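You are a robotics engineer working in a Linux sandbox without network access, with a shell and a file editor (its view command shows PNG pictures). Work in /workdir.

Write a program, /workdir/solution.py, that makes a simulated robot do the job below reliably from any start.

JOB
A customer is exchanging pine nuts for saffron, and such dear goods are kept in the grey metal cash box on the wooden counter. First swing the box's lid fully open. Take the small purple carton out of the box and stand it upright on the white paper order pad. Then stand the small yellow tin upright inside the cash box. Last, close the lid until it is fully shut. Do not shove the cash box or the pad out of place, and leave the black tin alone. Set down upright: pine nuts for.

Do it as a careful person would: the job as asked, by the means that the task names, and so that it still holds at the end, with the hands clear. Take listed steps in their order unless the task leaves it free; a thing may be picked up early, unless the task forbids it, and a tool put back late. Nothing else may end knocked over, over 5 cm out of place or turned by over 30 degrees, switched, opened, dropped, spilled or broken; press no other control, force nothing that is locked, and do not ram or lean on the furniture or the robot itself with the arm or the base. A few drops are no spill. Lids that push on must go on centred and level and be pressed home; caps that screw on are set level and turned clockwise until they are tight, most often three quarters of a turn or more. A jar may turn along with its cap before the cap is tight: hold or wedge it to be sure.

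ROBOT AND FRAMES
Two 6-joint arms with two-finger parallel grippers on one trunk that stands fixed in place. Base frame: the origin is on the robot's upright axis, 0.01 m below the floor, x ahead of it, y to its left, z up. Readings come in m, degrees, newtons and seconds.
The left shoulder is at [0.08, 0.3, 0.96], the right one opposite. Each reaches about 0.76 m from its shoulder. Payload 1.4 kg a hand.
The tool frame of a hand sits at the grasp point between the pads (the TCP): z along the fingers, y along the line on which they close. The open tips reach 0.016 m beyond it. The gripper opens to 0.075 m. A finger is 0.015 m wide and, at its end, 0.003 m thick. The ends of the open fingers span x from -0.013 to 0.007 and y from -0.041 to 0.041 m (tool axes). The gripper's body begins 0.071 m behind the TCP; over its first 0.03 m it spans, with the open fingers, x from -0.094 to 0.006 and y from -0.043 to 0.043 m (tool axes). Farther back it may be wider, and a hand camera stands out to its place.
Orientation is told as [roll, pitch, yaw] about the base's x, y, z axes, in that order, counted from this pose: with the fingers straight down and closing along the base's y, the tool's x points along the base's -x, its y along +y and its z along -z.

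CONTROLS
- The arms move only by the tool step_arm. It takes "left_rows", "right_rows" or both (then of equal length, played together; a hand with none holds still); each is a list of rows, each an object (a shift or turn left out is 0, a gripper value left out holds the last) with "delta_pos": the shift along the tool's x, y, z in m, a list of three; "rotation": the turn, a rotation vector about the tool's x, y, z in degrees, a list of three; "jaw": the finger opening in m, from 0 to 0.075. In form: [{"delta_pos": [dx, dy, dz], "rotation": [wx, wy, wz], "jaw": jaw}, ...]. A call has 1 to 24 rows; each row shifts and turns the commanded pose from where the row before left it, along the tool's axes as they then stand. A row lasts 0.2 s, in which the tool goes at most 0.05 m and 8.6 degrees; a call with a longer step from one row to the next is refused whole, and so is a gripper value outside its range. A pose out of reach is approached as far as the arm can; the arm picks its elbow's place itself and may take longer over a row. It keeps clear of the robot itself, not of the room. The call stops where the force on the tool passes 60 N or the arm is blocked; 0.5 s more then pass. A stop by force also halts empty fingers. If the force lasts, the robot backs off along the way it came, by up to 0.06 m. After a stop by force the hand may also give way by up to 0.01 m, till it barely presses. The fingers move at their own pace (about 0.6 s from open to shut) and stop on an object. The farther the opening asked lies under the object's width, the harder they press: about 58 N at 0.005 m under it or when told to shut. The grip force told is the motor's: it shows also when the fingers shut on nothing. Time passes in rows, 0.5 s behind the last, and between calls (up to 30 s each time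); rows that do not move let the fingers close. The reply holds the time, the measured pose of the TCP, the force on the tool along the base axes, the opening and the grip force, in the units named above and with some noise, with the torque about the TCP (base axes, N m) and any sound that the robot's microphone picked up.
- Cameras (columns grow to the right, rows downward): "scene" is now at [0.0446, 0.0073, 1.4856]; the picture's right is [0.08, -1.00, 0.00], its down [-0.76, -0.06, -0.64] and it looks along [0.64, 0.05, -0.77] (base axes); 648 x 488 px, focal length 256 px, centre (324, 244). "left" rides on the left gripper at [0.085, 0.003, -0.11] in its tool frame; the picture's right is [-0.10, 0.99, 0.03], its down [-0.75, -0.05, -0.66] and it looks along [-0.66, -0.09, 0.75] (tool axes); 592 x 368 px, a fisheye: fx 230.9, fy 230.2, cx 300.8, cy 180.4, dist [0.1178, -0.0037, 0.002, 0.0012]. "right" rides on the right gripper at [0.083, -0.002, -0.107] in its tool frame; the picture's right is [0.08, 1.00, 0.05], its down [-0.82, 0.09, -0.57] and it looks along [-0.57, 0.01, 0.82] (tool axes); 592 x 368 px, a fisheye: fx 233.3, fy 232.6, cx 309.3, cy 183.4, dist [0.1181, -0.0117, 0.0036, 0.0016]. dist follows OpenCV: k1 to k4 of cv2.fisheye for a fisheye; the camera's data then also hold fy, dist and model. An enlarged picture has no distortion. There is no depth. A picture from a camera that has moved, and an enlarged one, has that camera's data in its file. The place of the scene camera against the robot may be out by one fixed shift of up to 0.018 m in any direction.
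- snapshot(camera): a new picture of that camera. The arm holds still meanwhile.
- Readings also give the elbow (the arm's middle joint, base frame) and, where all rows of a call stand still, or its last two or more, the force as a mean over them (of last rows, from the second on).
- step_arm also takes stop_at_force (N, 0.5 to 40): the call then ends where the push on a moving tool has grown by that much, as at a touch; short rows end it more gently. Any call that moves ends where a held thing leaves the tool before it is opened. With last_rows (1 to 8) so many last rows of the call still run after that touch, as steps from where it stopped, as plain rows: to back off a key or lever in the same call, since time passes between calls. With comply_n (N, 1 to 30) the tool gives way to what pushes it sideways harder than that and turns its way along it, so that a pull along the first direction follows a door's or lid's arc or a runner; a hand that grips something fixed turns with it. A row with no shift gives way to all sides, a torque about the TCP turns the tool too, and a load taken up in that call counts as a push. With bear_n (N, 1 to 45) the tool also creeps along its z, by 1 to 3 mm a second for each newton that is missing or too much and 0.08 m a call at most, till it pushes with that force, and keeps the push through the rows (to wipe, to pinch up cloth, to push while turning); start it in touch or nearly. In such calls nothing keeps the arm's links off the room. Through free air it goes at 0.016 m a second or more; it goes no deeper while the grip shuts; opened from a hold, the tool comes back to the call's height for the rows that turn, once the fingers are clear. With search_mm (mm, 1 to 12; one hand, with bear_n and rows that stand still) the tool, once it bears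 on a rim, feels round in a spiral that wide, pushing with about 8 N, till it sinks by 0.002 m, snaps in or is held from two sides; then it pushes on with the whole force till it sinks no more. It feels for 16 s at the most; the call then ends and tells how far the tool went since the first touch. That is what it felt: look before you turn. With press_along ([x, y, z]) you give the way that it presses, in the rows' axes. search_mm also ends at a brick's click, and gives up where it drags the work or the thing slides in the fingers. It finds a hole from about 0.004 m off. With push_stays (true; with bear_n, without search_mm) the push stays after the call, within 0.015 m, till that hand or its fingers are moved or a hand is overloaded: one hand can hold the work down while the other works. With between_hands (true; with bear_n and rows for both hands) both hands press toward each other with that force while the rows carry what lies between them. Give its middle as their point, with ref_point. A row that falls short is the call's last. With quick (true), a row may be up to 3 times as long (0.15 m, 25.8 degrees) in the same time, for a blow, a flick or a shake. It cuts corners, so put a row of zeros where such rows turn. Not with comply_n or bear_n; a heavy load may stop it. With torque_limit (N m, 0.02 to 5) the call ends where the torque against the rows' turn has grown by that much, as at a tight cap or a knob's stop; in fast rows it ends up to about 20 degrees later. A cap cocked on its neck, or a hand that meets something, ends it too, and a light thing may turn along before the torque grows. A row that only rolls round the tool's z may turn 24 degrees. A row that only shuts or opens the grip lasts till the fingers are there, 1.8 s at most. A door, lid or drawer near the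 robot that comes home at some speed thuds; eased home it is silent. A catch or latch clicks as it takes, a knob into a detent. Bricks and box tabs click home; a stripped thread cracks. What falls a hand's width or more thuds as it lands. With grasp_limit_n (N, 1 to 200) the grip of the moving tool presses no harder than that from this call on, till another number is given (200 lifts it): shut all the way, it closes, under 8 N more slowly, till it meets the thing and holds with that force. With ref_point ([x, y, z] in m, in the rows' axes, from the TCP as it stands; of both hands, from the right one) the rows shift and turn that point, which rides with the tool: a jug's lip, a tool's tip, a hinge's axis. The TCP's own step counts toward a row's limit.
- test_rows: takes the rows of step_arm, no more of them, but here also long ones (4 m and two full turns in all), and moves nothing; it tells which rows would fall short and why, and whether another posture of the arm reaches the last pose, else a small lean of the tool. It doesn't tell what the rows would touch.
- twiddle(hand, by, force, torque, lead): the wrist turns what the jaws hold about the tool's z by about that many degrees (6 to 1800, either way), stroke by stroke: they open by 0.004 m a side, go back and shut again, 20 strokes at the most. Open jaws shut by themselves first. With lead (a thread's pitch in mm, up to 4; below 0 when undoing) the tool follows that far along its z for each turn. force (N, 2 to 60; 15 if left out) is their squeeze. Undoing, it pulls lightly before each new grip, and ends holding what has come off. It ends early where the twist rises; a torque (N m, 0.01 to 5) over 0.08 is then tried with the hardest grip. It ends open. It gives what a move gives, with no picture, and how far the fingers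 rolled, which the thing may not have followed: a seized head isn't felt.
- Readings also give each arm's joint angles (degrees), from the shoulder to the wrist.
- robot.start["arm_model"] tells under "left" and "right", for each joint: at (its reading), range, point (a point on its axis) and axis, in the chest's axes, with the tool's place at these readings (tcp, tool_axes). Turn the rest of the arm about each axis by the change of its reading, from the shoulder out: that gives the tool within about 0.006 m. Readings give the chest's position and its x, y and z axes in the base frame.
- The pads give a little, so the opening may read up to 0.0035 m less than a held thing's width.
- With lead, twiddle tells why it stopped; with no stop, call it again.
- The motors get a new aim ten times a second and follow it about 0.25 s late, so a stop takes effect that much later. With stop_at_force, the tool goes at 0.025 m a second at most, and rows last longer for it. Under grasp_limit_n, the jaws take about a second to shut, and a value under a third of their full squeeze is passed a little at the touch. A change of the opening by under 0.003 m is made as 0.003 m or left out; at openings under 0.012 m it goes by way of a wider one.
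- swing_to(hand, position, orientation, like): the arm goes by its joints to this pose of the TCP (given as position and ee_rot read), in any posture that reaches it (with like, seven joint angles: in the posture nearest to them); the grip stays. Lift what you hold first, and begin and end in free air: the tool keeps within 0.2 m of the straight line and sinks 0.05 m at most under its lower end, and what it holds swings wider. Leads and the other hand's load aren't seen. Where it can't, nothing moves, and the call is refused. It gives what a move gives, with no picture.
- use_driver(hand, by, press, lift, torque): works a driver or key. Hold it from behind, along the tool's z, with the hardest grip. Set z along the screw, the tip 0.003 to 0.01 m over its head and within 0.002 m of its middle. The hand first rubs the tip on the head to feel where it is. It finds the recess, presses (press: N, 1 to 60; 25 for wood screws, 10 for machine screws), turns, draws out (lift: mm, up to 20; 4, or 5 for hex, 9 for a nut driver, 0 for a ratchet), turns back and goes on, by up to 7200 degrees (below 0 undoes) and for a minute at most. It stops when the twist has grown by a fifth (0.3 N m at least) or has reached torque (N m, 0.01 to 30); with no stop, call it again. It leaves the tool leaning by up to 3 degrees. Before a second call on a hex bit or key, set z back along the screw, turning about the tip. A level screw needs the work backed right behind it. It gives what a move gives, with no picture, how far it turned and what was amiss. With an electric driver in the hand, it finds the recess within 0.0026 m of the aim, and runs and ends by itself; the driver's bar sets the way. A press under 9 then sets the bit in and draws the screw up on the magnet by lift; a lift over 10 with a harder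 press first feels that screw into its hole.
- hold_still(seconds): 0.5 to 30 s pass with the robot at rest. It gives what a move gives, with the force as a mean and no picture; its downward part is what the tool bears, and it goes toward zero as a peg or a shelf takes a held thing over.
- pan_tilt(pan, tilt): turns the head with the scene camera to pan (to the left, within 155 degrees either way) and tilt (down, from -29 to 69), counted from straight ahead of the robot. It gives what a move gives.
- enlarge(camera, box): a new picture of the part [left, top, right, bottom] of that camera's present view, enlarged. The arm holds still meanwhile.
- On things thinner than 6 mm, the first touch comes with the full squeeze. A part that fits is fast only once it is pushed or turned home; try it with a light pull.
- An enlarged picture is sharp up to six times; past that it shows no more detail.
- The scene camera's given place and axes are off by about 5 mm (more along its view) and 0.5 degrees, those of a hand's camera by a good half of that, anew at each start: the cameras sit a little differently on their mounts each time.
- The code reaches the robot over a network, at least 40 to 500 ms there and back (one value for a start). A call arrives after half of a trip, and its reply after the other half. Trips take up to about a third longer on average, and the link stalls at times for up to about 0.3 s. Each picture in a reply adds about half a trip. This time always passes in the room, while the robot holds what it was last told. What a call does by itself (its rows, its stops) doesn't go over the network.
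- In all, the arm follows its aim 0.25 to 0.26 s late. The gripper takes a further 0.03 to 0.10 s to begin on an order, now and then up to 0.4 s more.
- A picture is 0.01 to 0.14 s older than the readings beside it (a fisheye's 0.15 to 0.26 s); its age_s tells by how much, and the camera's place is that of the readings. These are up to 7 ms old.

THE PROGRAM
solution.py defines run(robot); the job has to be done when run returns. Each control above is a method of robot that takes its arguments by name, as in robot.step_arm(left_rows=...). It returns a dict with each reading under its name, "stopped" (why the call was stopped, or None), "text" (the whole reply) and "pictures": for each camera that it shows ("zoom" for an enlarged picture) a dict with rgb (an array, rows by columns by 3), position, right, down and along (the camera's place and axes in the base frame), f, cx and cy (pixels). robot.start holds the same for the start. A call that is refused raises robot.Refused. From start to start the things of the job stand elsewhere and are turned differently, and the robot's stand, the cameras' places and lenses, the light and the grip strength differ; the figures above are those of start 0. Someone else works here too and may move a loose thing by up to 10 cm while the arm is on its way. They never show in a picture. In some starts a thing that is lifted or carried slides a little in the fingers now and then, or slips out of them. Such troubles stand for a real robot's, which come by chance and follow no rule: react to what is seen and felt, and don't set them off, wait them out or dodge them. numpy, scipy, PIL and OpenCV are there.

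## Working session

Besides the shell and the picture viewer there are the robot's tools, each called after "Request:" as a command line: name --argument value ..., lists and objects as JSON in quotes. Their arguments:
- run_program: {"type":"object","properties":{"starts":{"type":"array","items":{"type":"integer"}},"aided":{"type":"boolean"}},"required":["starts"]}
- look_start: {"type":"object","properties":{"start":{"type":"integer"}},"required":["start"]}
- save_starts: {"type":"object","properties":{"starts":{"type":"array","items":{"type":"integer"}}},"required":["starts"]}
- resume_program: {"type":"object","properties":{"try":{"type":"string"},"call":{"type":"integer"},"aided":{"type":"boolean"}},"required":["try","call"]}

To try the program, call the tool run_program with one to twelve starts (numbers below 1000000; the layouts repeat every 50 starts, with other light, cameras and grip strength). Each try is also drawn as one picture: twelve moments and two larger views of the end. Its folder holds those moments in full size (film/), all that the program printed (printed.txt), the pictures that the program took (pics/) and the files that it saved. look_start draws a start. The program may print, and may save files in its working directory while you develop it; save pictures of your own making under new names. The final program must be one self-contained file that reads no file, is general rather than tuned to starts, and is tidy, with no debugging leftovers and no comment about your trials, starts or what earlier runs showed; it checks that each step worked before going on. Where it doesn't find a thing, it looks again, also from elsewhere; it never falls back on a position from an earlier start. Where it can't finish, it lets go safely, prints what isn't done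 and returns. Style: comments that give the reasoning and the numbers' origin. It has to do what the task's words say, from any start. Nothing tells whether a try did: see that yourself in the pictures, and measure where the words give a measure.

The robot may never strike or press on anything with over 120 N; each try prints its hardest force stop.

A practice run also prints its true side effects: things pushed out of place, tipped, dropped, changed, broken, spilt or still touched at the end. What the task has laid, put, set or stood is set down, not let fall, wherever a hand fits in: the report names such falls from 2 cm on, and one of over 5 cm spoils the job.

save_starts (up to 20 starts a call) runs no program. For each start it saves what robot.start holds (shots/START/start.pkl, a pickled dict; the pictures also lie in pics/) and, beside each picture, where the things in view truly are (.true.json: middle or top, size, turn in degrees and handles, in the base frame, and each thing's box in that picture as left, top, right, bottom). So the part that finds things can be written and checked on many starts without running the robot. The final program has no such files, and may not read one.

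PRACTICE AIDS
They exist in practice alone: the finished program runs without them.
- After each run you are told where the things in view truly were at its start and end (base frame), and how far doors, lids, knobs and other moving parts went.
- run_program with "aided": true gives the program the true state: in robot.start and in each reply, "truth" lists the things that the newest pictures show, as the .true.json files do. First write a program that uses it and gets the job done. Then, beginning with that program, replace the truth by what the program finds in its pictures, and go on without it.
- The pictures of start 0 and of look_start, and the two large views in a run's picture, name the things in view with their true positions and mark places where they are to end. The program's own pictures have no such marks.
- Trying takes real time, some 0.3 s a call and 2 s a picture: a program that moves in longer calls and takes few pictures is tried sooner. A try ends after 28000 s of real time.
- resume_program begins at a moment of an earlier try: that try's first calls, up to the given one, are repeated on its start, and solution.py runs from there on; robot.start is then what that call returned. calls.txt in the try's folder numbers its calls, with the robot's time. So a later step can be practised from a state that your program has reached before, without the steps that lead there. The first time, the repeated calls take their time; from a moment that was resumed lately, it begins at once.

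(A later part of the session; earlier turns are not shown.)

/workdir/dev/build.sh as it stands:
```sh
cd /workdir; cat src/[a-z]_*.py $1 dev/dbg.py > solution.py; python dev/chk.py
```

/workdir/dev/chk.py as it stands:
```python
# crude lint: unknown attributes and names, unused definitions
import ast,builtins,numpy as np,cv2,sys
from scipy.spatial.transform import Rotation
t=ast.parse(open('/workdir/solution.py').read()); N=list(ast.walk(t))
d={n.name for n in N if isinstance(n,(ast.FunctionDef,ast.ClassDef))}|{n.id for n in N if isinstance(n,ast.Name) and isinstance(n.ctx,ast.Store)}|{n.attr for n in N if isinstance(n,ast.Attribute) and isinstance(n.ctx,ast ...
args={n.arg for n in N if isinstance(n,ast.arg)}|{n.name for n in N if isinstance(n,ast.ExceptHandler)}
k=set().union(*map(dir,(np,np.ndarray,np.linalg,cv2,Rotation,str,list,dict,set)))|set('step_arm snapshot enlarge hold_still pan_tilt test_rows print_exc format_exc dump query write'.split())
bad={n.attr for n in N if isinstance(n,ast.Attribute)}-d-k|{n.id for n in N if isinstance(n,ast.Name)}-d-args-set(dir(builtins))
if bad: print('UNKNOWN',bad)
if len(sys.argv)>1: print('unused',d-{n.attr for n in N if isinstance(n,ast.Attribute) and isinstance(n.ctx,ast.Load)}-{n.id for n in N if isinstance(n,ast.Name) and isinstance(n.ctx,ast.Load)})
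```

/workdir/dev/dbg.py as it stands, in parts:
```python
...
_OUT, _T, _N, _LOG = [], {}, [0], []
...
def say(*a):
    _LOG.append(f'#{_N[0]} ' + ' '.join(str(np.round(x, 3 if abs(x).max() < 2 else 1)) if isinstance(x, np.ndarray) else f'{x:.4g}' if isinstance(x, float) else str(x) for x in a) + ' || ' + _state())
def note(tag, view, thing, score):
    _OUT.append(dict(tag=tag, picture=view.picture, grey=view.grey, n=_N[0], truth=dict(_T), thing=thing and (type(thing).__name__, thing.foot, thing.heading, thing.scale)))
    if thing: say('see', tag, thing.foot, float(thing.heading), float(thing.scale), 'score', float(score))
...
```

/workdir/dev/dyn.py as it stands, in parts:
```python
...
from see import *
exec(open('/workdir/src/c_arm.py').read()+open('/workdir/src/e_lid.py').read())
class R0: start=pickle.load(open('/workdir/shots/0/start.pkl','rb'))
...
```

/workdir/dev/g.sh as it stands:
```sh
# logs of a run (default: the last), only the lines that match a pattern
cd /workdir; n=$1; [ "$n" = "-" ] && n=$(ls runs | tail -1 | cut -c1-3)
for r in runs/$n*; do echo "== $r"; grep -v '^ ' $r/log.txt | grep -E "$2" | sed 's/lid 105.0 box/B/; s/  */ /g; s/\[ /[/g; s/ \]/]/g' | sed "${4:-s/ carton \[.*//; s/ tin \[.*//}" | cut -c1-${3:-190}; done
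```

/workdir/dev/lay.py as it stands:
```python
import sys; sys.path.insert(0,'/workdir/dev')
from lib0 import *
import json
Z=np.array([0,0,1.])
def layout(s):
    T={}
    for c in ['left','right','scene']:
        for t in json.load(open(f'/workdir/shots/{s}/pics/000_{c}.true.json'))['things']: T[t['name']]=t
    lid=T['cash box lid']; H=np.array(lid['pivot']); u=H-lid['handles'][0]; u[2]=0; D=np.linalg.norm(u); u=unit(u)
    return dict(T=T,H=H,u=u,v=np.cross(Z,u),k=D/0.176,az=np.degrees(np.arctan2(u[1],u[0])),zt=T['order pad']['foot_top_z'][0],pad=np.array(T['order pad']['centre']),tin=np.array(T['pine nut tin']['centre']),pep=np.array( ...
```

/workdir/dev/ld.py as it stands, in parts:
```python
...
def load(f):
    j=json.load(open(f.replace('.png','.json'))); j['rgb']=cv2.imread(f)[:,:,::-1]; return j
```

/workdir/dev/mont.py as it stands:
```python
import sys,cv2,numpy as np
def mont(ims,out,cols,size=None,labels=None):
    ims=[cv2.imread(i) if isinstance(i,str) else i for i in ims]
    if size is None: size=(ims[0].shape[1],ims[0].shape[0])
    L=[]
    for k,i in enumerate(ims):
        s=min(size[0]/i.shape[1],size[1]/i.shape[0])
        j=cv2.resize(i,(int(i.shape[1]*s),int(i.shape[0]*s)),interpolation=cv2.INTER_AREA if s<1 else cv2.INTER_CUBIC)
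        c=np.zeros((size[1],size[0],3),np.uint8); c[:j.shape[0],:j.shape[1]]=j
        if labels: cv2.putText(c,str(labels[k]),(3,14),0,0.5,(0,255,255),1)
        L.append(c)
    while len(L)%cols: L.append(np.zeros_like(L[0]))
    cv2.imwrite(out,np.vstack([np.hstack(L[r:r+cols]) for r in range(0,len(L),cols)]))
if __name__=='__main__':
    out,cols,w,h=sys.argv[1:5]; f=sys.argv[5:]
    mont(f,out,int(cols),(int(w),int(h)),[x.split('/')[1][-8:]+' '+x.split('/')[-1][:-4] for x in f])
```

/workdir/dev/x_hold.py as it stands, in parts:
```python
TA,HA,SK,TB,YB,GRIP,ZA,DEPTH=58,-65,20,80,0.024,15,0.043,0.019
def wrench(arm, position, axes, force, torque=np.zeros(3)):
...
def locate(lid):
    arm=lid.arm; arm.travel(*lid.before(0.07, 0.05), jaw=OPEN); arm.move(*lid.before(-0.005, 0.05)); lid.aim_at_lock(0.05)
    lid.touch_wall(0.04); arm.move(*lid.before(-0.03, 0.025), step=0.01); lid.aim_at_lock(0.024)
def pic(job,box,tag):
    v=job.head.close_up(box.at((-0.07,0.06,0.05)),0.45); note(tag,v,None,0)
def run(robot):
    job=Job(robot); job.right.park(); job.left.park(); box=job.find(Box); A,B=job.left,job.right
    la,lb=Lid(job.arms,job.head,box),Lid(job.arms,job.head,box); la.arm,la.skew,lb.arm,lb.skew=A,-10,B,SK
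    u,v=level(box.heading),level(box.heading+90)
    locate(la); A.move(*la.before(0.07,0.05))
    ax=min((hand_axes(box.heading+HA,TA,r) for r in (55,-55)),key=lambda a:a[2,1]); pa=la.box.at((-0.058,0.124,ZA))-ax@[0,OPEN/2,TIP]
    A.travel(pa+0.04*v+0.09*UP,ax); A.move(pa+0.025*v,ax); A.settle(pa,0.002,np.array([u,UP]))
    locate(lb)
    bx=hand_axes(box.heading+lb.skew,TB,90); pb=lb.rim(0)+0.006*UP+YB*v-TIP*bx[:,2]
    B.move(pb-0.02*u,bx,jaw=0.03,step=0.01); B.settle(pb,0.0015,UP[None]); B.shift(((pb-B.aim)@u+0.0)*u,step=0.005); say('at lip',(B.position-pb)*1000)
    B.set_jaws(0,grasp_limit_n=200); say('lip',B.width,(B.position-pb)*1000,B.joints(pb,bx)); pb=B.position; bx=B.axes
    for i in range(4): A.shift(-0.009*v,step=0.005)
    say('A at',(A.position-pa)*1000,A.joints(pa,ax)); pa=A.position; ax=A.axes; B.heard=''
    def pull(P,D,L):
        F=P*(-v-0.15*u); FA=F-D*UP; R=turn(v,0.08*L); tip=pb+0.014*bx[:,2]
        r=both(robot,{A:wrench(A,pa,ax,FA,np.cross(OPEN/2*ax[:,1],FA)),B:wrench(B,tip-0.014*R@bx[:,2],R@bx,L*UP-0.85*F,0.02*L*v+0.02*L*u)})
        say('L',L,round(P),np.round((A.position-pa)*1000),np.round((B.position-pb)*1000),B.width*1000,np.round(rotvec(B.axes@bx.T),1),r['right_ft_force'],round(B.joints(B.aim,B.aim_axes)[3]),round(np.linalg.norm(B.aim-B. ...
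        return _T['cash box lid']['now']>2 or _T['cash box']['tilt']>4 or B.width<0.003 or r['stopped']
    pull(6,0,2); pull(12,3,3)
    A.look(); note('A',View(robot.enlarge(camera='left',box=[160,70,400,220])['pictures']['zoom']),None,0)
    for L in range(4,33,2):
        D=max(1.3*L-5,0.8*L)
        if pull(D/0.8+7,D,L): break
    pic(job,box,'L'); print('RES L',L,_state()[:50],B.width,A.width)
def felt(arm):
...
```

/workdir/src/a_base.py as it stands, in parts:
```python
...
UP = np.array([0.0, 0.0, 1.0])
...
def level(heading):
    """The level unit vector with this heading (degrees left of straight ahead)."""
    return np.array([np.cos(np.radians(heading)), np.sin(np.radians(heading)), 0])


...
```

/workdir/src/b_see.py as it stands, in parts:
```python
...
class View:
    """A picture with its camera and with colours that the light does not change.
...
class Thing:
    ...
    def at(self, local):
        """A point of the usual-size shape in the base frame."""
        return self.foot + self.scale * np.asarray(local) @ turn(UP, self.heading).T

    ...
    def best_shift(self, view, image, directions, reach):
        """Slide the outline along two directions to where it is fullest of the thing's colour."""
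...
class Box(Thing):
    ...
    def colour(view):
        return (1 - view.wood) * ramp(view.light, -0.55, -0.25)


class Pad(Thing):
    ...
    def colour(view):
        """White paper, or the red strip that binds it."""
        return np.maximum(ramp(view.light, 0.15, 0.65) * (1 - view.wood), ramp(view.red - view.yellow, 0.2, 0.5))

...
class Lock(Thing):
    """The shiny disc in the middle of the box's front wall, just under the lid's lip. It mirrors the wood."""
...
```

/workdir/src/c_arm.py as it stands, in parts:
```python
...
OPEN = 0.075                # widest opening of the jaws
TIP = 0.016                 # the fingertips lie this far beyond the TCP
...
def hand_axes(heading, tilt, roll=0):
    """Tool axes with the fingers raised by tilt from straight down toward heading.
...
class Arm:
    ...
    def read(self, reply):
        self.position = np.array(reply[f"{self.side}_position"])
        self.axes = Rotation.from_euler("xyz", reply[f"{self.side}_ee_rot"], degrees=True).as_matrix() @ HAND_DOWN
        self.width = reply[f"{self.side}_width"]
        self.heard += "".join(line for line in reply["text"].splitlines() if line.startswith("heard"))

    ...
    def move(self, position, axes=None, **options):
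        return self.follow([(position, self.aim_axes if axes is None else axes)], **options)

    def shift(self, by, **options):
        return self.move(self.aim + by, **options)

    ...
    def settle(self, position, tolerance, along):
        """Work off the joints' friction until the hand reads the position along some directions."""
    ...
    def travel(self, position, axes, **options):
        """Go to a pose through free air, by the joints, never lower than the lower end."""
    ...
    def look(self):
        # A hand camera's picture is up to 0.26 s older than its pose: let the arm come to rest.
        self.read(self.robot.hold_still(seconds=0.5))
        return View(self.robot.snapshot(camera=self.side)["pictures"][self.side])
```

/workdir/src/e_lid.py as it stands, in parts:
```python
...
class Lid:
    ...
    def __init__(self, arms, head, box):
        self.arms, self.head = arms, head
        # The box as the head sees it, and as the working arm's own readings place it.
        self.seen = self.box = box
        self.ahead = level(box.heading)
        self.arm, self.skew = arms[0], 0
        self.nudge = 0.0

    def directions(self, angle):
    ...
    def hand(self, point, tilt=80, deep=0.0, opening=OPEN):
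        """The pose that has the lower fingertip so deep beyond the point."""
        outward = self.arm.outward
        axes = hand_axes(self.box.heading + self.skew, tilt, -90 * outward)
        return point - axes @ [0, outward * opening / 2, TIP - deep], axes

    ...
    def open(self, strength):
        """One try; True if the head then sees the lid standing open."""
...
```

```bash
cd /workdir; sh dev/g.sh - 'lip|A at|corner|L [0-9]|TEST|!!' 330
```

```text
== runs/060_start57
#105 at lip [-1.6 -1.8 4.8] || lid -0.0 box 2,0 y0 t0
#106 lip 0.0085 [-2.9 -1.4 -0.7] [39.9 23.7 125.5 -48.9 -14.9 92.7] || lid 0.0 box 3,1 y-1 t0
#110 A at [2.3 3.5 -7.5] [-6.8 24.3 97.4 14.7 -43. -19.4] || lid 0.0 box 3,1 y-1 t0
#112 L 2 6 [-0. -1. 0.] [-2. 3. 2.] 8.5 [0.4 -0. 0.9] [1.3, -2.6, -5.6] -51 39 || lid 0.0 box 3,0 y0 t0
#114 L 3 12 [-5. -3. -3.] [-3. 5. 3.] 8.4 [0.9 -0. 1.4] [0.9, -7.6, -1.8] -54 70 || lid 0.1 box 3,0 y0 t0
#119 L 4 11 [-6. -3. -3.] [-3. 4. 3.] 8.4 [0.9 -0.1 1.3] [1.4, -5.9, -5.9] -55 75 || lid 0.0 box 3,0 y0 t0
#121 L 6 13 [-35. -25. -12.] [-1. 9. 20.] 7.4 [4.6 -1.3 1.7] [4.6, -7.0, -5.2] -58 87 || lid 0.1 box 2,3 y-2 t6
== runs/060_start64
#88 at lip [-2.3 -0.5 8.8] || lid -0.0 box 7,1 y-1 t0
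#89 lip 0.009 [-2.5 -1.4 1.6] [32.1 18.7 140.5 -59.1 -7.7 91.4] || lid 0.0 box 7,1 y-1 t0
#93 A at [2.7 4.5 -9.7] [-15.2 16.5 103. 12.1 -37.2 -26.7] || lid 0.0 box 7,1 y-1 t0
#95 L 2 6 [-0. -1. 0.] [-2. 2. 1.] 8.7 [1.4 0.6 0.6] [-1.2, -4.7, 0.4] -60 36 || lid 0.0 box 7,1 y-1 t0
#97 L 3 12 [-4. -3. -2.] [-3. 4. 2.] 8.7 [1.6 0.5 1.] [0.4, -8.1, -4.8] -62 64 || lid 0.0 box 7,1 y-1 t0
#102 L 4 11 [-4. -3. -2.] [-2. 4. 3.] 8.7 [1.7 0.6 0.9] [-1.4, -7.5, -6.0] -63 69 || lid 0.0 box 7,1 y-1 t0
#104 L 6 13 [-4. -3. -2.] [-3. 4. 4.] 8.7 [2. 0.5 0.9] [0.9, -9.6, -11.5] -66 93 || lid 0.0 box 7,1 y-1 t0
#106 L 8 15 [-5. -4. -2.] [-3. 4. 5.] 8.7 [2.2 0.5 1.] [-2.6, -12.4, -10.7] -69 117 || lid 0.0 box 7,1 y-1 t0
#108 L 10 17 [-5. -5. -3.] [-2. 4. 6.] 8.7 [2.4 0.3 1.] [-1.6, -13.8, -13.1] -71 141 || lid 0.0 box 7,1 y-1 t0
#110 L 12 20 [-6. -6. -3.] [-3. 5. 7.] 8.7 [2.7 0.3 1.] [-3.8, -17.8, -11.4] -74 168 || lid 0.1 box 7,1 y-1 t0
#112 L 14 23 [-7. -7. -3.] [-3. 5. 9.] 8.7 [3.2 0.2 1.1] [-1.4, -18.6, -23.6] -77 193 || lid 0.1 box 7,1 y-1 t0
#114 !! stopped in row 4 (right hand): the arm was blocked; the commanded pose is now the measured one [] || lid 0.0 box 8,-1 y-1 t0
#114 L 16 27 [-2. -1. -1.] [-1. 2. 1.] 9 [1.3 1.7 -0.9] [-1.4, -1.0, -1.5] -80 230 || lid 0.0 box 8,-1 y-1 t0
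== runs/060_start65
#99 at lip [-2.5 -1.5 0.3] || lid -0.0 box 7,1 y-1 t0
#100 lip 0.0084 [-2.2 -1.3 -1.3] [60.1 29.7 117.6 -44.1 -40.4 98.6] || lid 0.0 box 7,1 y-1 t0
#104 A at [10.6 8.5 -0.8] [9.8 10.7 104.2 43.6 -55.3 9.4] || lid 0.0 box 7,1 y-1 t0
#106 L 2 6 [-1. -0. 0.] [-3. 3. 2.] 8.1 [2.1 0.8 0.4] [-0.6, -4.9, -4.7] -48 38 || lid 0.1 box 7,1 y-1 t0
#108 L 3 12 [-5. -2. 0.] [-4. 4. 3.] 8.1 [2.6 0.9 0.6] [-2.3, -7.3, -3.6] -50 68 || lid 0.1 box 7,1 y-1 t0
#113 L 4 11 [-5. -2. -0.] [-4. 3. 3.] 8.1 [2.7 0.8 0.5] [-2.0, -8.3, -7.1] -51 74 || lid 0.1 box 7,1 y-1 t0
#115 L 6 13 [-5. -2. -0.] [-3. 3. 4.] 8.1 [3.1 0.8 0.5] [-2.3, -9.1, -8.4] -54 101 || lid 0.1 box 7,1 y-1 t0
#117 L 8 15 [-7. -3. -1.] [-3. 3. 5.] 8.1 [3.5 0.9 0.4] [-4.5, -13.5, -13.2] -57 128 || lid 0.1 box 7,1 y0 t0
#119 L 10 17 [-11. -4. -1.] [-3. 3. 7.] 8.1 [3.9 0.8 0.2] [-3.6, -15.9, -14.7] -60 155 || lid 0.2 box 8,0 y0 t0
#121 L 12 20 [-13. -5. -1.] [-2. 3. 8.] 8.1 [4.1 0.7 0.2] [-5.3, -18.5, -14.0] -64 186 || lid 0.2 box 8,0 y0 t0
#123 !! stopped in row 5 (right hand): the arm was blocked; the commanded pose is now the measured one [] || lid 0.0 box 7,-1 y0 t0
#123 L 14 23 [-8. -0. -3.] [-2. -1. 1.] 8.1 [2.3 1.6 -1.4] [-1.1, -2.5, -0.8] -67 226 || lid 0.0 box 7,-1 y0 t0
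```

```bash
cd /workdir; cat > dev/x_look.py <<'EOF'
def run(robot):
    robot.hold_still(seconds=0.5)
EOF
sh dev/build.sh dev/x_look.py; grep -E 'touch|ready|FLICK|lock shift' runs/052_start64/log.txt | head -30 | cut -c1-110
```

```text
#21 lock shift [-0.2  3.3 -5. ] 0.6983 || lid -0.0 box 0,0 y0 t0
#51 touched 3.2 [11.1  3.   2.9] || lid -0.0 box 4,2 y-1 t0 carton [0.577, 0.013, 0.931] t0 y94
#54 lock shift [ 0.     0.    -1.667] 0.5816 || lid -0.0 box 4,2 y-1 t0
#54 touch height -0.01742 || lid -0.0 box 4,2 y-1 t0
#55 before ready 4.733 || lid -0.0 box 4,2 y-1 t0
#56 ready [ 1.3 -0.8  3.5] || lid -0.0 box 4,2 y-1 t0
#57 FLICK 0.125 10 [-11.9  -0.2 -51.8] || lid 0.0 box 18,2 y1 t18 carton [0.636, 0.018, 0.936] t23 y96
#60 lock shift [  3.4 -44.9  26.7] 0.3502 || lid 0.0 box 17,2 y1 t16
#63 lock shift [ 0.   0.  38.3] 0.5111 || lid 0.0 box 13,1 y1 t10
#89 lock shift [-0.5  5.  -5. ] 0.7551 || lid -0.0 box 4,0 y1 t0
#121 touched 2.8 [12.   3.3  3.7] || lid -0.0 box 9,1 y0 t0 carton [0.601, 0.015, 0.931] t0 y97
#124 lock shift [ 0.3 -3.3 -1.7] 0.7337 || lid -0.0 box 9,1 y0 t0
#124 touch height -0.01664 || lid -0.0 box 9,1 y0 t0
#126 before ready 7.692 || lid -0.0 box 9,1 y0 t0
#127 ready [ 1.975 -0.831 -0.341] || lid -0.0 box 9,1 y0 t0
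#128 FLICK 0.137 11 [ -9.6   1.5 -36.4] || lid 0.0 box 16,1 y0 t25 carton [0.633, 0.018, 0.936] t30 y95
#131 lock shift [  4.6 -48.1  41.7] 0.3562 || lid 0.0 box 15,1 y0 t24
#134 lock shift [  1.3 -13.3  21.7] 0.3372 || lid 0.0 box 10,1 y0 t19
#153 lock shift [-0.4  5.  -5. ] 0.7299 || lid -0.0 box 8,1 y1 t0
#183 touched 0.8 [9.2 0.4 4.1] || lid -0.0 box 9,2 y0 t0 carton [0.626, 0.018, 0.931] t0 y95
#186 lock shift [ 0.3 -3.3 -1.7] 0.7511 || lid -0.0 box 9,2 y0 t0
#186 touch height -0.01622 || lid -0.0 box 9,2 y0 t0
#188 before ready 6.809 || lid -0.0 box 9,2 y0 t0
#189 ready [ 1.046 -0.915  0.081] || lid -0.0 box 9,2 y0 t0
#190 FLICK 0.148 12 [ -9.9   1.9 -27.4] || lid 0.0 box 14,2 y0 t30 carton [0.629, 0.018, 0.936] t35 y95
#193 lock shift [ -4.1  48.2 -48.3] 0.1944 || lid 0.0 box 13,2 y0 t29
#196 lock shift [ 0.3 -3.3 35. ] 0.3458 || lid 0.0 box 8,1 y0 t24
#215 lock shift [-0.5  5.  -5. ] 0.7394 || lid -0.0 box 8,1 y2 t0
#247 touched 2 [11.5  2.2  4.6] || lid -0.0 box 11,2 y1 t0 carton [0.628, 0.019, 0.931] t0 y96
#250 lock shift [ 0.173 -1.658 -1.667] 0.7417 || lid -0.0 box 11,2 y1 t0
```

Request:
resume_program --try "052_start64" --call 191 --aided true

```text
start 64: the program ran to its end; ended at 166 s after 1 calls; force stops 0; side effects: cash box was pushed out of place; cash box lid is still touched; picture: runs/061_start64/film.png
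truly, at the start (base frame, m): cash box lid middle [0.555, -0.036, 0.979], turned to -0.0 degrees (shut 0.0, open 105.0); saffron carton middle [0.536, -0.038, 0.931], turned 95.0 degrees; order pad middle [0.632, -0.275, 0.902], turned 98.0 degrees; pine nut tin middle [0.487, -0.267, 0.928], turned -156.0 degrees; pepper tin middle [0.393, -0.384, 0.928], turned 119.0 degrees; cash box middle [0.558, -0.036, 0.926], turned -85.0 degrees; cash register void key middle [0.616, -0.449, 1.066], slid to -0.0 (shut 0.0, open 0.004); cash register drawer release key middle [0.613, -0.501, 1.066], slid to -0.0 (shut 0.0, open 0.004)
truly, at the end (base frame, m): cash box lid middle [0.594, -0.032, 1.01], turned to 0.0 degrees (shut 0.0, open 105.0); saffron carton middle [0.628, 0.018, 0.936], turned 95.0 degrees; order pad middle [0.632, -0.275, 0.902], turned 98.0 degrees; pine nut tin middle [0.487, -0.267, 0.928], turned -156.0 degrees; cash box middle [0.571, -0.034, 0.962], turned -85.0 degrees; pepper tin middle [0.393, -0.384, 0.928], turned 119.0 degrees; cash register void key middle [0.616, -0.449, 1.066], slid to -0.0 (shut 0.0, open 0.004); cash register bag key middle [0.666, -0.452, 1.066], slid to -0.0 (shut 0.0, open 0.004)
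truly, parts that move: cash box lid turns from 0 (shut) to 105 (open) degrees: -0 at the start, -0 to -0 on the way, 0 at the end; cash register void key slides from 0 (shut) to 4 (open) mm: -0 at the start, -0 to -0 on the way, -0 at the end; cash register drawer release key slides from 0 (shut) to 4 (open) mm: -0 at the start, -0 to -0 on the way, -0 at the end; cash register bag key slides from 0 (shut) to 4 (open) mm: -0 at the start, -0 to -0 on the way, -0 at the end; cash register total key slides from 0 (shut) to 4 (open) mm: -0 at the start, -0 to -0 on the way, -0 at the end; cash register juice key slides from 0 (shut) to 4 (open) mm: -0 at the start, -0 to -0 on the way, -0 at the end; cash register chestnuts key slides from 0 (shut) to 4 (open) mm: -0 at the start, -0 to -0 on the way, -0 at the end; cash register drawer slides from 0 (shut) to 240 (open) mm: 0 at the start, 0 to 0 on the way, 0 at the end
```

```bash
cd /workdir; python - <<'EOF'
s=open('src/e_lid.py').read()
s=s.replace("        outward = self.arm.outward\n        axes = hand_axes","        outward = self.arm.outward * self.flip\n        axes = hand_axes").replace("        self.nudge = 0.0\n","        self.nudge, self.flip = 0.0, 1\n")
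open('src/e_lid.py','w').write(s)
s=open('dev/x_hold.py').read()
s=s.replace("58,-65,20,80,0.024,15,0.043,0.019","58,-70,0,80,0.022,15,0.044,0.019").replace("    u,v=level(box.heading)","    lb.flip=-1; u,v=level(box.heading)")
s=s.replace("TB,90); pb","TB,-90); pb").replace("F=P*(-v-0.15*u); FA=F-D*UP;","F=P*(-v-0.05*u); FA=F-D*UP+min(P/3,5)*ax[:,2];").replace("L*UP-0.85*F,0.02*L*v+0.02*L*u","L*UP-0.85*F,0.02*L*v+0.015*L*u")
s=s.replace("""        D=max(1.3*L-5,0.8*L)
        if pull(D/0.8+7,D,L): break""","""        D=min(max(1.3*L-7,0.5*L),19)
        if pull(max(D/0.8+3,12),D,L): break""").replace("range(4,33,2)","(4,6,8,*range(10,30))")
open('dev/x_hold.py','w').write(s)
EOF
sh dev/build.sh dev/x_hold.py
```

```text
(no output)
```

Request:
run_program --starts '[57,64,65]' --aided true

```text
start 57: the program ran to its end; ended at 105 s after 135 calls; force stops 0; side effects: cash box is still touched; cash box lid is still touched; picture: runs/062_start57/film.png
truly, at the start (base frame, m): cash box lid middle [0.581, 0.03, 0.965], turned to -0.0 degrees (shut 0.0, open 105.0); saffron carton middle [0.565, 0.028, 0.926], turned 95.0 degrees; order pad middle [0.631, -0.208, 0.896], turned 97.0 degrees; pine nut tin middle [0.529, -0.283, 0.921], turned -80.0 degrees; pepper tin middle [0.439, -0.346, 0.921], turned 68.0 degrees; cash box middle [0.584, 0.03, 0.917], turned -85.0 degrees; cash register void key middle [0.671, -0.401, 1.061], slid to -0.0 (shut 0.0, open 0.004); cash register drawer release key middle [0.672, -0.453, 1.061], slid to -0.0 (shut 0.0, open 0.004)
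truly, at the end (base frame, m): cash box lid middle [0.589, 0.03, 0.973], turned to 0.7 degrees (shut 0.0, open 105.0); saffron carton middle [0.569, 0.028, 0.934], turned 93.0 degrees; order pad middle [0.631, -0.208, 0.896], turned 97.0 degrees; pine nut tin middle [0.529, -0.283, 0.921], turned -80.0 degrees; cash box middle [0.587, 0.029, 0.924], turned -87.0 degrees; pepper tin middle [0.439, -0.346, 0.921], turned 68.0 degrees
truly, parts that move: cash box lid turns from 0 (shut) to 105 (open) degrees: -0 at the start, -0 to 0.7 on the way, 0.7 at the end; cash register void key slides from 0 (shut) to 4 (open) mm: -0 at the start, -0 to -0 on the way, -0 at the end; cash register drawer release key slides from 0 (shut) to 4 (open) mm: -0 at the start, -0 to -0 on the way, -0 at the end; cash register bag key slides from 0 (shut) to 4 (open) mm: -0 at the start, -0 to -0 on the way, -0 at the end; cash register total key slides from 0 (shut) to 4 (open) mm: -0 at the start, -0 to -0 on the way, -0 at the end; cash register juice key slides from 0 (shut) to 4 (open) mm: -0 at the start, -0 to -0 on the way, -0 at the end; cash register granita key slides from 0 (shut) to 4 (open) mm: -0 at the start, -0 to -0 on the way, -0 at the end; cash register wine key slides from 0 (shut) to 4 (open) mm: -0 at the start, -0 to -0 on the way, -0 at the end
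RES L 14 lid 0.7 box 3,-1 y-2 t5 0.0079 0.075

start 64: the program ran to its end; ended at 103 s after 129 calls; force stops 0; side effects: cash box is still touched; cash box lid is still touched; picture: runs/062_start64/film.png
truly, at the start (base frame, m): cash box lid middle [0.555, -0.036, 0.979], turned to -0.0 degrees (shut 0.0, open 105.0); saffron carton middle [0.536, -0.038, 0.931], turned 95.0 degrees; order pad middle [0.632, -0.275, 0.902], turned 98.0 degrees; pine nut tin middle [0.487, -0.267, 0.928], turned -156.0 degrees; pepper tin middle [0.393, -0.384, 0.928], turned 119.0 degrees; cash box middle [0.558, -0.036, 0.926], turned -85.0 degrees; cash register void key middle [0.616, -0.449, 1.066], slid to -0.0 (shut 0.0, open 0.004); cash register drawer release key middle [0.613, -0.501, 1.066], slid to -0.0 (shut 0.0, open 0.004)
truly, at the end (base frame, m): cash box lid middle [0.56, -0.037, 0.979], turned to -0.0 degrees (shut 0.0, open 105.0); saffron carton middle [0.54, -0.038, 0.931], turned 95.0 degrees; order pad middle [0.632, -0.275, 0.902], turned 98.0 degrees; pine nut tin middle [0.487, -0.267, 0.928], turned -156.0 degrees; cash box middle [0.562, -0.037, 0.926], turned -85.0 degrees; pepper tin middle [0.393, -0.384, 0.928], turned 119.0 degrees
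truly, parts that move: cash box lid turns from 0 (shut) to 105 (open) degrees: -0 at the start, -0 to -0 on the way, -0 at the end; cash register void key slides from 0 (shut) to 4 (open) mm: -0 at the start, -0 to -0 on the way, -0 at the end; cash register drawer release key slides from 0 (shut) to 4 (open) mm: -0 at the start, -0 to -0 on the way, -0 at the end; cash register bag key slides from 0 (shut) to 4 (open) mm: -0 at the start, -0 to -0 on the way, -0 at the end; cash register total key slides from 0 (shut) to 4 (open) mm: -0 at the start, -0 to -0 on the way, -0 at the end; cash register juice key slides from 0 (shut) to 4 (open) mm: -0 at the start, -0 to -0 on the way, -0 at the end; cash register chestnuts key slides from 0 (shut) to 4 (open) mm: -0 at the start, -0 to -0 on the way, -0 at the end; cash register drawer slides from 0 (shut) to 240 (open) mm: 0 at the start, 0 to 0 on the way, 0 at the end
RES L 19 lid -0.0 box 4,-1 y0 t0 0.0087 0.075

start 65: the program ran to its end; ended at 125 s after 134 calls; force stops 0; side effects: cash box is still touched; cash box lid is still touched; picture: runs/062_start65/film.png
truly, at the start (base frame, m): cash box lid middle [0.49, 0.125, 0.976], turned to -0.0 degrees (shut 0.0, open 105.0); saffron carton middle [0.472, 0.125, 0.934], turned 89.0 degrees; order pad middle [0.599, -0.167, 0.904], turned -144.0 degrees; pine nut tin middle [0.432, -0.126, 0.931], turned -48.0 degrees; pepper tin middle [0.408, -0.267, 0.931], turned 105.0 degrees; cash box middle [0.492, 0.125, 0.927], turned -91.0 degrees; cash register drawer middle [0.648, -0.487, 0.934], slid to 0.0 (shut 0.0, open 0.24); cash register void key middle [0.627, -0.338, 1.069], slid to -0.0 (shut 0.0, open 0.004); cash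 register drawer release key middle [0.631, -0.39, 1.069], slid to -0.0 (shut 0.0, open 0.004); cash register total key middle [0.64, -0.494, 1.069], slid to -0.0 (shut 0.0, open 0.004); cash register bag key middle [0.676, -0.334, 1.069], slid to -0.0 (shut 0.0, open 0.004); cash register juice key middle [0.681, -0.386, 1.069], slid to -0.0 (shut 0.0, open 0.004); cash register chestnuts key middle [0.685, -0.437, 1.069], slid to -0.0 (shut 0.0, open 0.004)
truly, at the end (base frame, m): cash box lid middle [0.5, 0.124, 0.983], turned to 0.1 degrees (shut 0.0, open 105.0); saffron carton middle [0.479, 0.124, 0.942], turned 89.0 degrees; order pad middle [0.599, -0.167, 0.904], turned -144.0 degrees; pine nut tin middle [0.432, -0.126, 0.931], turned -48.0 degrees; cash box middle [0.498, 0.124, 0.933], turned -91.0 degrees; pepper tin middle [0.408, -0.267, 0.931], turned 105.0 degrees
truly, parts that move: cash box lid turns from 0 (shut) to 105 (open) degrees: -0 at the start, -0 to 0.1 on the way, 0.1 at the end; cash register drawer slides from 0 (shut) to 240 (open) mm: 0 at the start, 0 to 0 on the way, 0 at the end; cash register void key slides from 0 (shut) to 4 (open) mm: -0 at the start, -0 to -0 on the way, -0 at the end; cash register drawer release key slides from 0 (shut) to 4 (open) mm: -0 at the start, -0 to -0 on the way, -0 at the end; cash register total key slides from 0 (shut) to 4 (open) mm: -0 at the start, -0 to -0 on the way, -0 at the end; cash register bag key slides from 0 (shut) to 4 (open) mm: -0 at the start, -0 to -0 on the way, -0 at the end; cash register juice key slides from 0 (shut) to 4 (open) mm: -0 at the start, -0 to -0 on the way, -0 at the end; cash register chestnuts key slides from 0 (shut) to 4 (open) mm: -0 at the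 start, -0 to -0 on the way, -0 at the end
RES L 14 lid 0.1 box 6,-1 y0 t5 0.0077 0.075
```

```bash
cd /workdir; sh dev/g.sh - 'lip|A at|corner|L [0-9]|TEST|!!' 330
```

```text
== runs/062_start57
#106 at lip [-2.9 -1.8 0.6] || lid -0.0 box 3,0 y0 t0
#107 lip 0.0085 [-3.2 -1.3 -1.8] [57.2 37.5 101.5 -32.8 -51.3 -77.3] || lid 0.0 box 3,0 y0 t0
#111 A at [3.3 3.2 -6.4] [-6.1 27. 92.4 21.3 -46.7 -13.4] || lid 0.0 box 3,0 y0 t0
#113 L 2 6 [-0. -1. 0.] [-2. 5. 2.] 8.4 [0.8 -0.2 0.8] [0.1, -4.4, -1.6] -36 30 || lid 0.0 box 3,0 y0 t0
#115 L 3 12 [-2. -3. -4.] [-3. 7. 3.] 8.4 [1.1 -0.5 1.1] [-2.5, -12.7, -3.1] -38 60 || lid 0.0 box 3,0 y0 t0
#120 L 4 12 [-2. -3. -4.] [-2. 6. 4.] 8.4 [1.3 -0.6 1.] [-0.8, -10.5, -4.8] -39 64 || lid 0.0 box 3,0 y0 t0
#122 L 6 12 [-2. -3. -4.] [-2. 6. 5.] 8.4 [1.4 -0.6 1.] [-2.4, -10.2, -6.4] -40 72 || lid 0.0 box 3,0 y0 t0
#124 L 8 12 [-2. -3. -5.] [-2. 6. 6.] 8.4 [1.5 -0.7 1.] [0.0, -9.4, -8.9] -41 82 || lid 0.0 box 3,0 y0 t0
#126 L 10 12 [-3. -3. -5.] [-2. 6. 7.] 8.4 [1.5 -0.7 0.9] [0.0, -8.8, -6.7] -43 93 || lid 0.0 box 3,0 y0 t0
#128 L 11 12 [-3. -3. -5.] [-1. 6. 8.] 8.4 [1.6 -0.7 0.8] [-1.0, -12.0, -10.5] -43 98 || lid 0.0 box 3,0 y0 t0
#130 L 12 14 [-3. -4. -6.] [-1. 7. 8.] 8.4 [1.8 -0.6 0.9] [0.6, -11.7, -12.6] -44 110 || lid 0.0 box 3,0 y0 t0
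#132 L 13 15 [-4. -5. -6.] [-1. 7. 9.] 8.4 [1.9 -0.7 1.] [3.2, -6.2, -13.9] -45 121 || lid 0.0 box 3,0 y0 t0
#134 L 14 17 [-14. -10. -24.] [0. 9. 23.] 7.9 [2.6 -1.8 1.] [2.0, -11.0, -12.4] -46 122 || lid 0.7 box 3,-1 y-2 t5
== runs/062_start64
#90 at lip [-3.9 -0.5 5.5] || lid -0.0 box 4,0 y0 t0
#91 lip 0.0084 [-3.5 -0.5 0.5] [53. 29. 121.6 -45.7 -47.7 -78.8] || lid -0.0 box 4,0 y0 t0
#95 A at [1.1 2.9 -9.2] [-14.3 18.7 99.2 17.1 -41.5 -21.4] || lid -0.0 box 4,0 y0 t0
#97 L 2 6 [-0. -1. 0.] [-2. 4. 0.] 8.4 [1.1 -0.3 0.6] [-1.1, -4.5, -3.8] -47 31 || lid 0.0 box 4,0 y0 t0
#99 L 3 12 [-2. -4. -5.] [-3. 5. 1.] 8.4 [1.3 -0.3 0.9] [-2.0, -11.2, -2.7] -49 62 || lid -0.0 box 4,0 y0 t0
#104 L 4 12 [-2. -4. -4.] [-2. 5. 1.] 8.4 [1.3 -0.4 0.9] [-2.2, -10.4, -4.6] -49 66 || lid 0.0 box 4,0 y0 t0
#106 L 6 12 [-2. -4. -5.] [-2. 5. 2.] 8.4 [1.4 -0.4 0.8] [-0.6, -9.6, -7.5] -51 74 || lid 0.0 box 4,0 y0 t0
#108 L 8 12 [-2. -4. -5.] [-2. 5. 2.] 8.4 [1.5 -0.5 0.7] [-0.5, -10.5, -8.4] -52 84 || lid 0.0 box 4,0 y0 t0
#110 L 10 12 [-3. -4. -6.] [-2. 5. 3.] 8.4 [1.6 -0.5 0.6] [-1.0, -11.5, -14.5] -53 94 || lid 0.0 box 4,-1 y0 t0
#112 L 11 12 [-3. -4. -6.] [-2. 5. 3.] 8.4 [1.7 -0.4 0.6] [-1.7, -10.7, -12.5] -54 100 || lid 0.0 box 4,-1 y0 t0
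#114 L 12 14 [-4. -4. -6.] [-2. 5. 3.] 8.4 [1.7 -0.4 0.6] [-0.9, -12.0, -12.9] -55 111 || lid 0.0 box 4,-1 y0 t0
#116 L 13 15 [-9. -6. -17.] [-2. 6. 6.] 8.7 [2. -0.5 0.5] [-1.4, -14.9, -18.0] -56 121 || lid 0.0 box 4,0 y0 t1
#118 L 14 17 [-9. -7. -18.] [-2. 6. 6.] 8.4 [2.1 -0.5 0.5] [-0.1, -12.1, -12.1] -57 133 || lid 0.0 box 4,-1 y0 t1
#120 L 15 19 [-10. -7. -18.] [-2. 6. 6.] 8.4 [2.2 -0.5 0.6] [0.0, -14.8, -15.3] -58 145 || lid 0.0 box 4,-1 y0 t1
#122 L 16 20 [-10. -8. -18.] [-2. 7. 6.] 8.4 [2.4 -0.6 0.6] [0.4, -14.4, -16.7] -59 156 || lid 0.0 box 4,-1 y0 t1
#124 L 17 22 [-10. -8. -18.] [-2. 7. 7.] 8.4 [2.5 -0.6 0.7] [-0.3, -17.0, -17.2] -60 168 || lid 0.0 box 4,-1 y0 t1
#125 TEST left hand would fall short: row 2 (row 2: the arm would meet the other arm; short by 0.003 m and 1.0 degrees; no clear posture reaches the last pose from here; it does with the tool turned by [-15.0, 2.0, -3.0] degrees about the base axes) || lid 0.0 box 4,-1 y0 t1
#126 L 18 24 [-11. -8. -18.] [-2. 7. 7.] 8.4 [2.6 -0.7 0.7] [-0.4, -18.4, -21.2] -61 180 || lid 0.0 box 4,-1 y0 t1
#128 !! stopped in row 2 (right hand): the arm was blocked; the commanded pose is now the measured one [] || lid 0.0 box 4,-1 y0 t0
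#128 L 19 25 [-8. -3. -19.] [-3. 2. 0.] 8.7 [1. 0.4 -0.7] [0.4, -2.3, -3.6] -63 200 || lid 0.0 box 4,-1 y0 t0
== runs/062_start65
#105 at lip [-5.8 -1.7 1.2] || lid -0.0 box 6,0 y0 t0
#106 lip 0.0077 [-5.5 -0.7 0.8] [69.9 53.1 72.3 -7.2 -68.5 -63.5] || lid 0.0 box 6,0 y0 t0
#110 A at [8.2 6.8 -0.9] [9.9 14.6 98.1 53. -56.9 18.1] || lid -0.0 box 6,0 y0 t0
#112 L 2 6 [0. -1. 0.] [-3. 3. 1.] 7.7 [1.6 0.1 0.4] [-0.2, -2.5, -3.0] -10 23 || lid 0.0 box 6,0 y0 t0
#114 L 3 12 [-2. -3. -1.] [-4. 4. 1.] 7.7 [1.8 0.2 0.6] [-1.5, -11.6, -4.7] -12 47 || lid 0.0 box 6,0 y0 t0
#119 L 4 12 [-1. -3. -1.] [-3. 4. 2.] 7.7 [1.8 0.2 0.5] [0.0, -9.4, -6.0] -12 49 || lid 0.0 box 6,0 y0 t0
#121 L 6 12 [-2. -3. -2.] [-3. 4. 2.] 7.7 [1.9 0.2 0.5] [-1.1, -11.1, -7.1] -13 56 || lid 0.0 box 6,0 y0 t0
#123 L 8 12 [-4. -3. -4.] [-3. 3. 3.] 7.7 [2. 0.1 0.3] [-1.0, -10.1, -8.1] -13 64 || lid 0.1 box 6,0 y0 t0
#125 L 10 12 [-3. -3. -4.] [-3. 3. 4.] 7.7 [2.1 0.1 0.3] [-1.9, -13.4, -10.4] -13 73 || lid 0.1 box 6,0 y0 t0
#127 L 11 12 [-3. -3. -4.] [-3. 3. 4.] 7.7 [2.1 0.1 0.2] [-1.3, -16.4, -12.1] -14 78 || lid 0.1 box 6,0 y0 t0
#129 L 12 14 [-9. -4. -20.] [-2. 4. 10.] 7.7 [2.3 -0.3 -0.2] [0.3, -9.2, -7.9] -14 82 || lid 0.1 box 7,-1 y0 t2
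#131 L 13 15 [-11. -6. -24.] [-1. 4. 13.] 7.7 [2.5 -0.4 -0.2] [-0.5, -15.9, -12.6] -15 89 || lid 0.1 box 6,-1 y0 t3
#133 L 14 17 [-13. -7. -28.] [-1. 4. 18.] 7.7 [2.8 -0.8 -0.1] [4.9, -1.5, -12.4] -16 94 || lid 0.1 box 6,-1 y0 t5
```

```bash
cd /workdir/dev; cat > m3.py <<'EOF'
from see import *
ims=[];lab=[]
for r in sys.argv[3:]:
    for e in pickle.load(open(f'/workdir/runs/{r}/out.pkl','rb')):
        if e['tag']==sys.argv[1]: ims.append(np.ascontiguousarray((255*(e['picture']['rgb'][::-1,::-1,::-1]/255.)**0.6).astype(np.uint8))); lab.append(r)
cols=int(sys.argv[2]); w=min(500,1500//cols); mont(ims,'/workdir/pics/m.png',cols,(w,w),lab)
EOF
python m3.py A 3 060_start57 060_start64 060_start65 062_start57 062_start64 062_start65
```

```text
(no output)
```

View /workdir/pics/m.png

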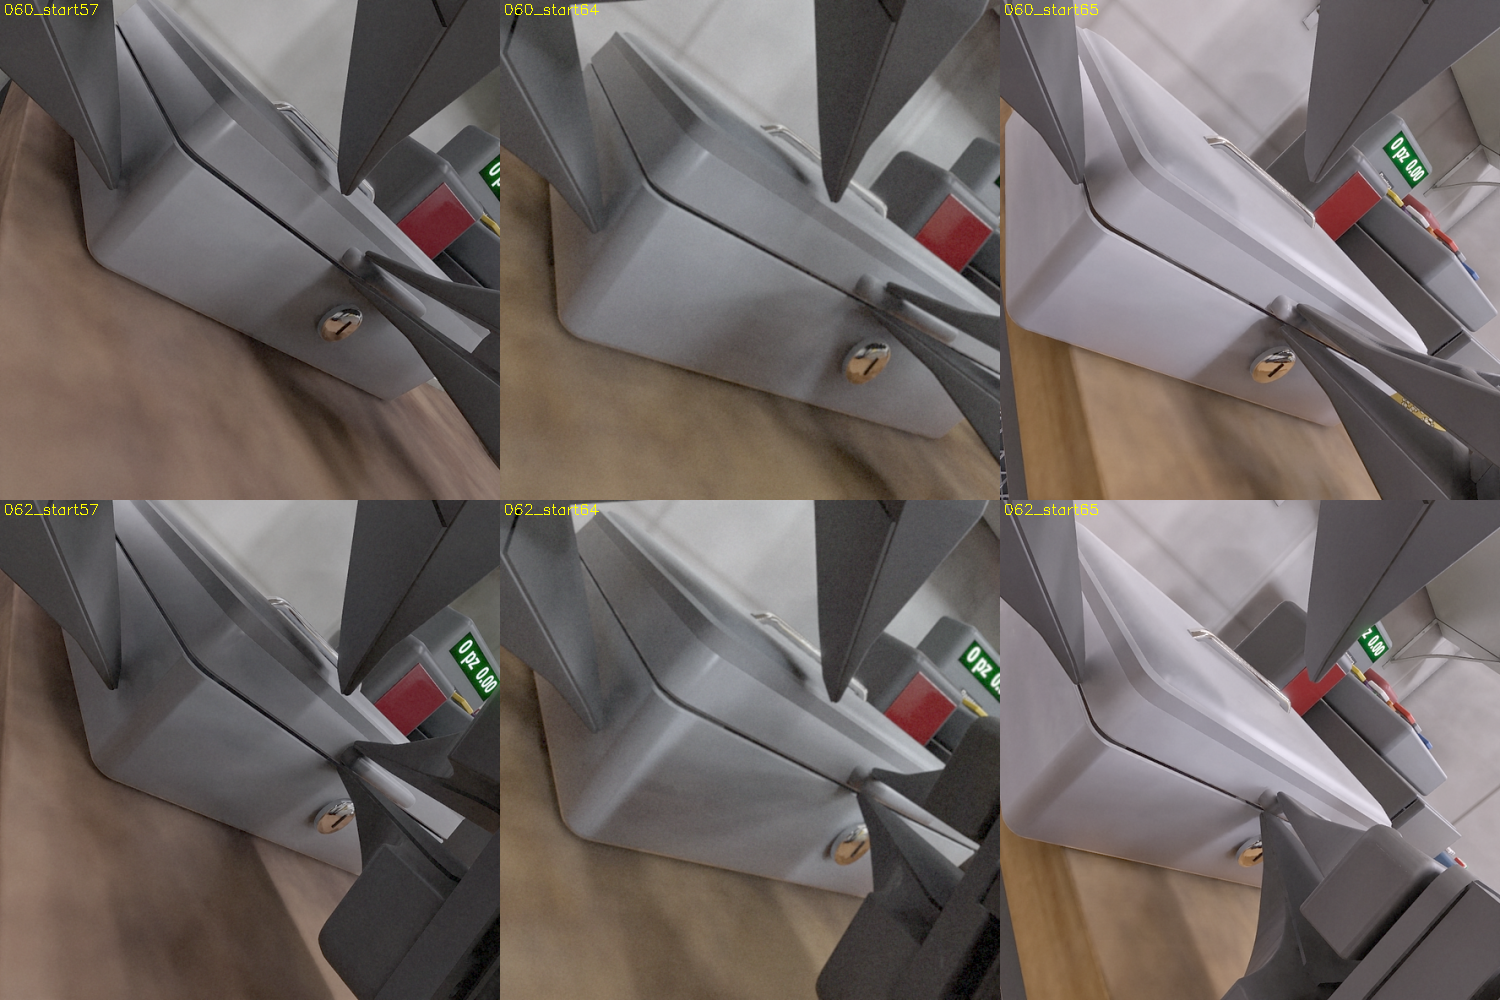

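```bash
cd /workdir; python - <<'EOF'
s=open('dev/x_hold.py').read()
s=s.replace("58,-70,0,80,0.022,15,0.044,0.019","66,-58,5,80,0.022,15,0.034,0.019")
a=s.index("    locate(la); A.move"); b=s.index("    locate(lb)")
s=s[:a]+"""    ax=hand_axes(box.heading+HA,TA); dg=level(box.heading+HA); pa=box.at((-0.058,0.124,ZA))-ax@[0,OPEN/2,TIP]
    A.travel(pa-0.045*dg+0.09*UP,ax); A.move(pa-0.045*dg+0.02*UP,ax)
    view,lock=A.look(),box.lock(); score,seen=lock.best_shift(view,Lock.colour(view),np.array([np.cross(UP,dg),UP]),0.04); say('A lock',(seen.foot-lock.foot)*1000,score); note('lk',view,seen,score)
    if score>0.3: pa=pa+seen.foot-lock.foot
    A.move(pa-0.035*dg,ax); A.settle(pa,0.002,np.array([np.cross(UP,dg),UP]))
"""+s[b:]
s=s.replace("for i in range(4): A.shift(-0.009*v,step=0.005)","""for i in range(12):
        was=A.position; A.shift(0.007*dg+np.clip(pa[2]-A.position[2],-0.003,0.003)*UP,step=0.005)
        if i>1 and (A.position-was)@-v<0.003: break""")
s=s.replace("max(D/0.8+3,12)","max(D/0.6+2,12)").replace("D=min(max(1.3*L-7,0.5*L),19)","D=min(max(1.3*L-6,0.5*L),17)").replace("F=P*(-v-0.05*u); FA=F-D*UP+min(P/3,5)*ax[:,2];","F=P*(-v-0.05*u); FA=F-D*UP+min(P/3,4)*dg;")
s=s.replace("    pic(job,box,'L'); print","    note('A',View(robot.enlarge(camera='left',box=[160,70,400,220])['pictures']['zoom']),None,0); print")
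s=s.replace("['now']>2 or _T['cash box']['tilt']>4 or B.width<0.003 or r","['now']>6 or _T['cash box']['tilt']>4 or B.width<0.003 or r")
open('dev/x_hold.py','w').write(s)
EOF
sh dev/build.sh dev/x_hold.py
```

```text
(no output)
```

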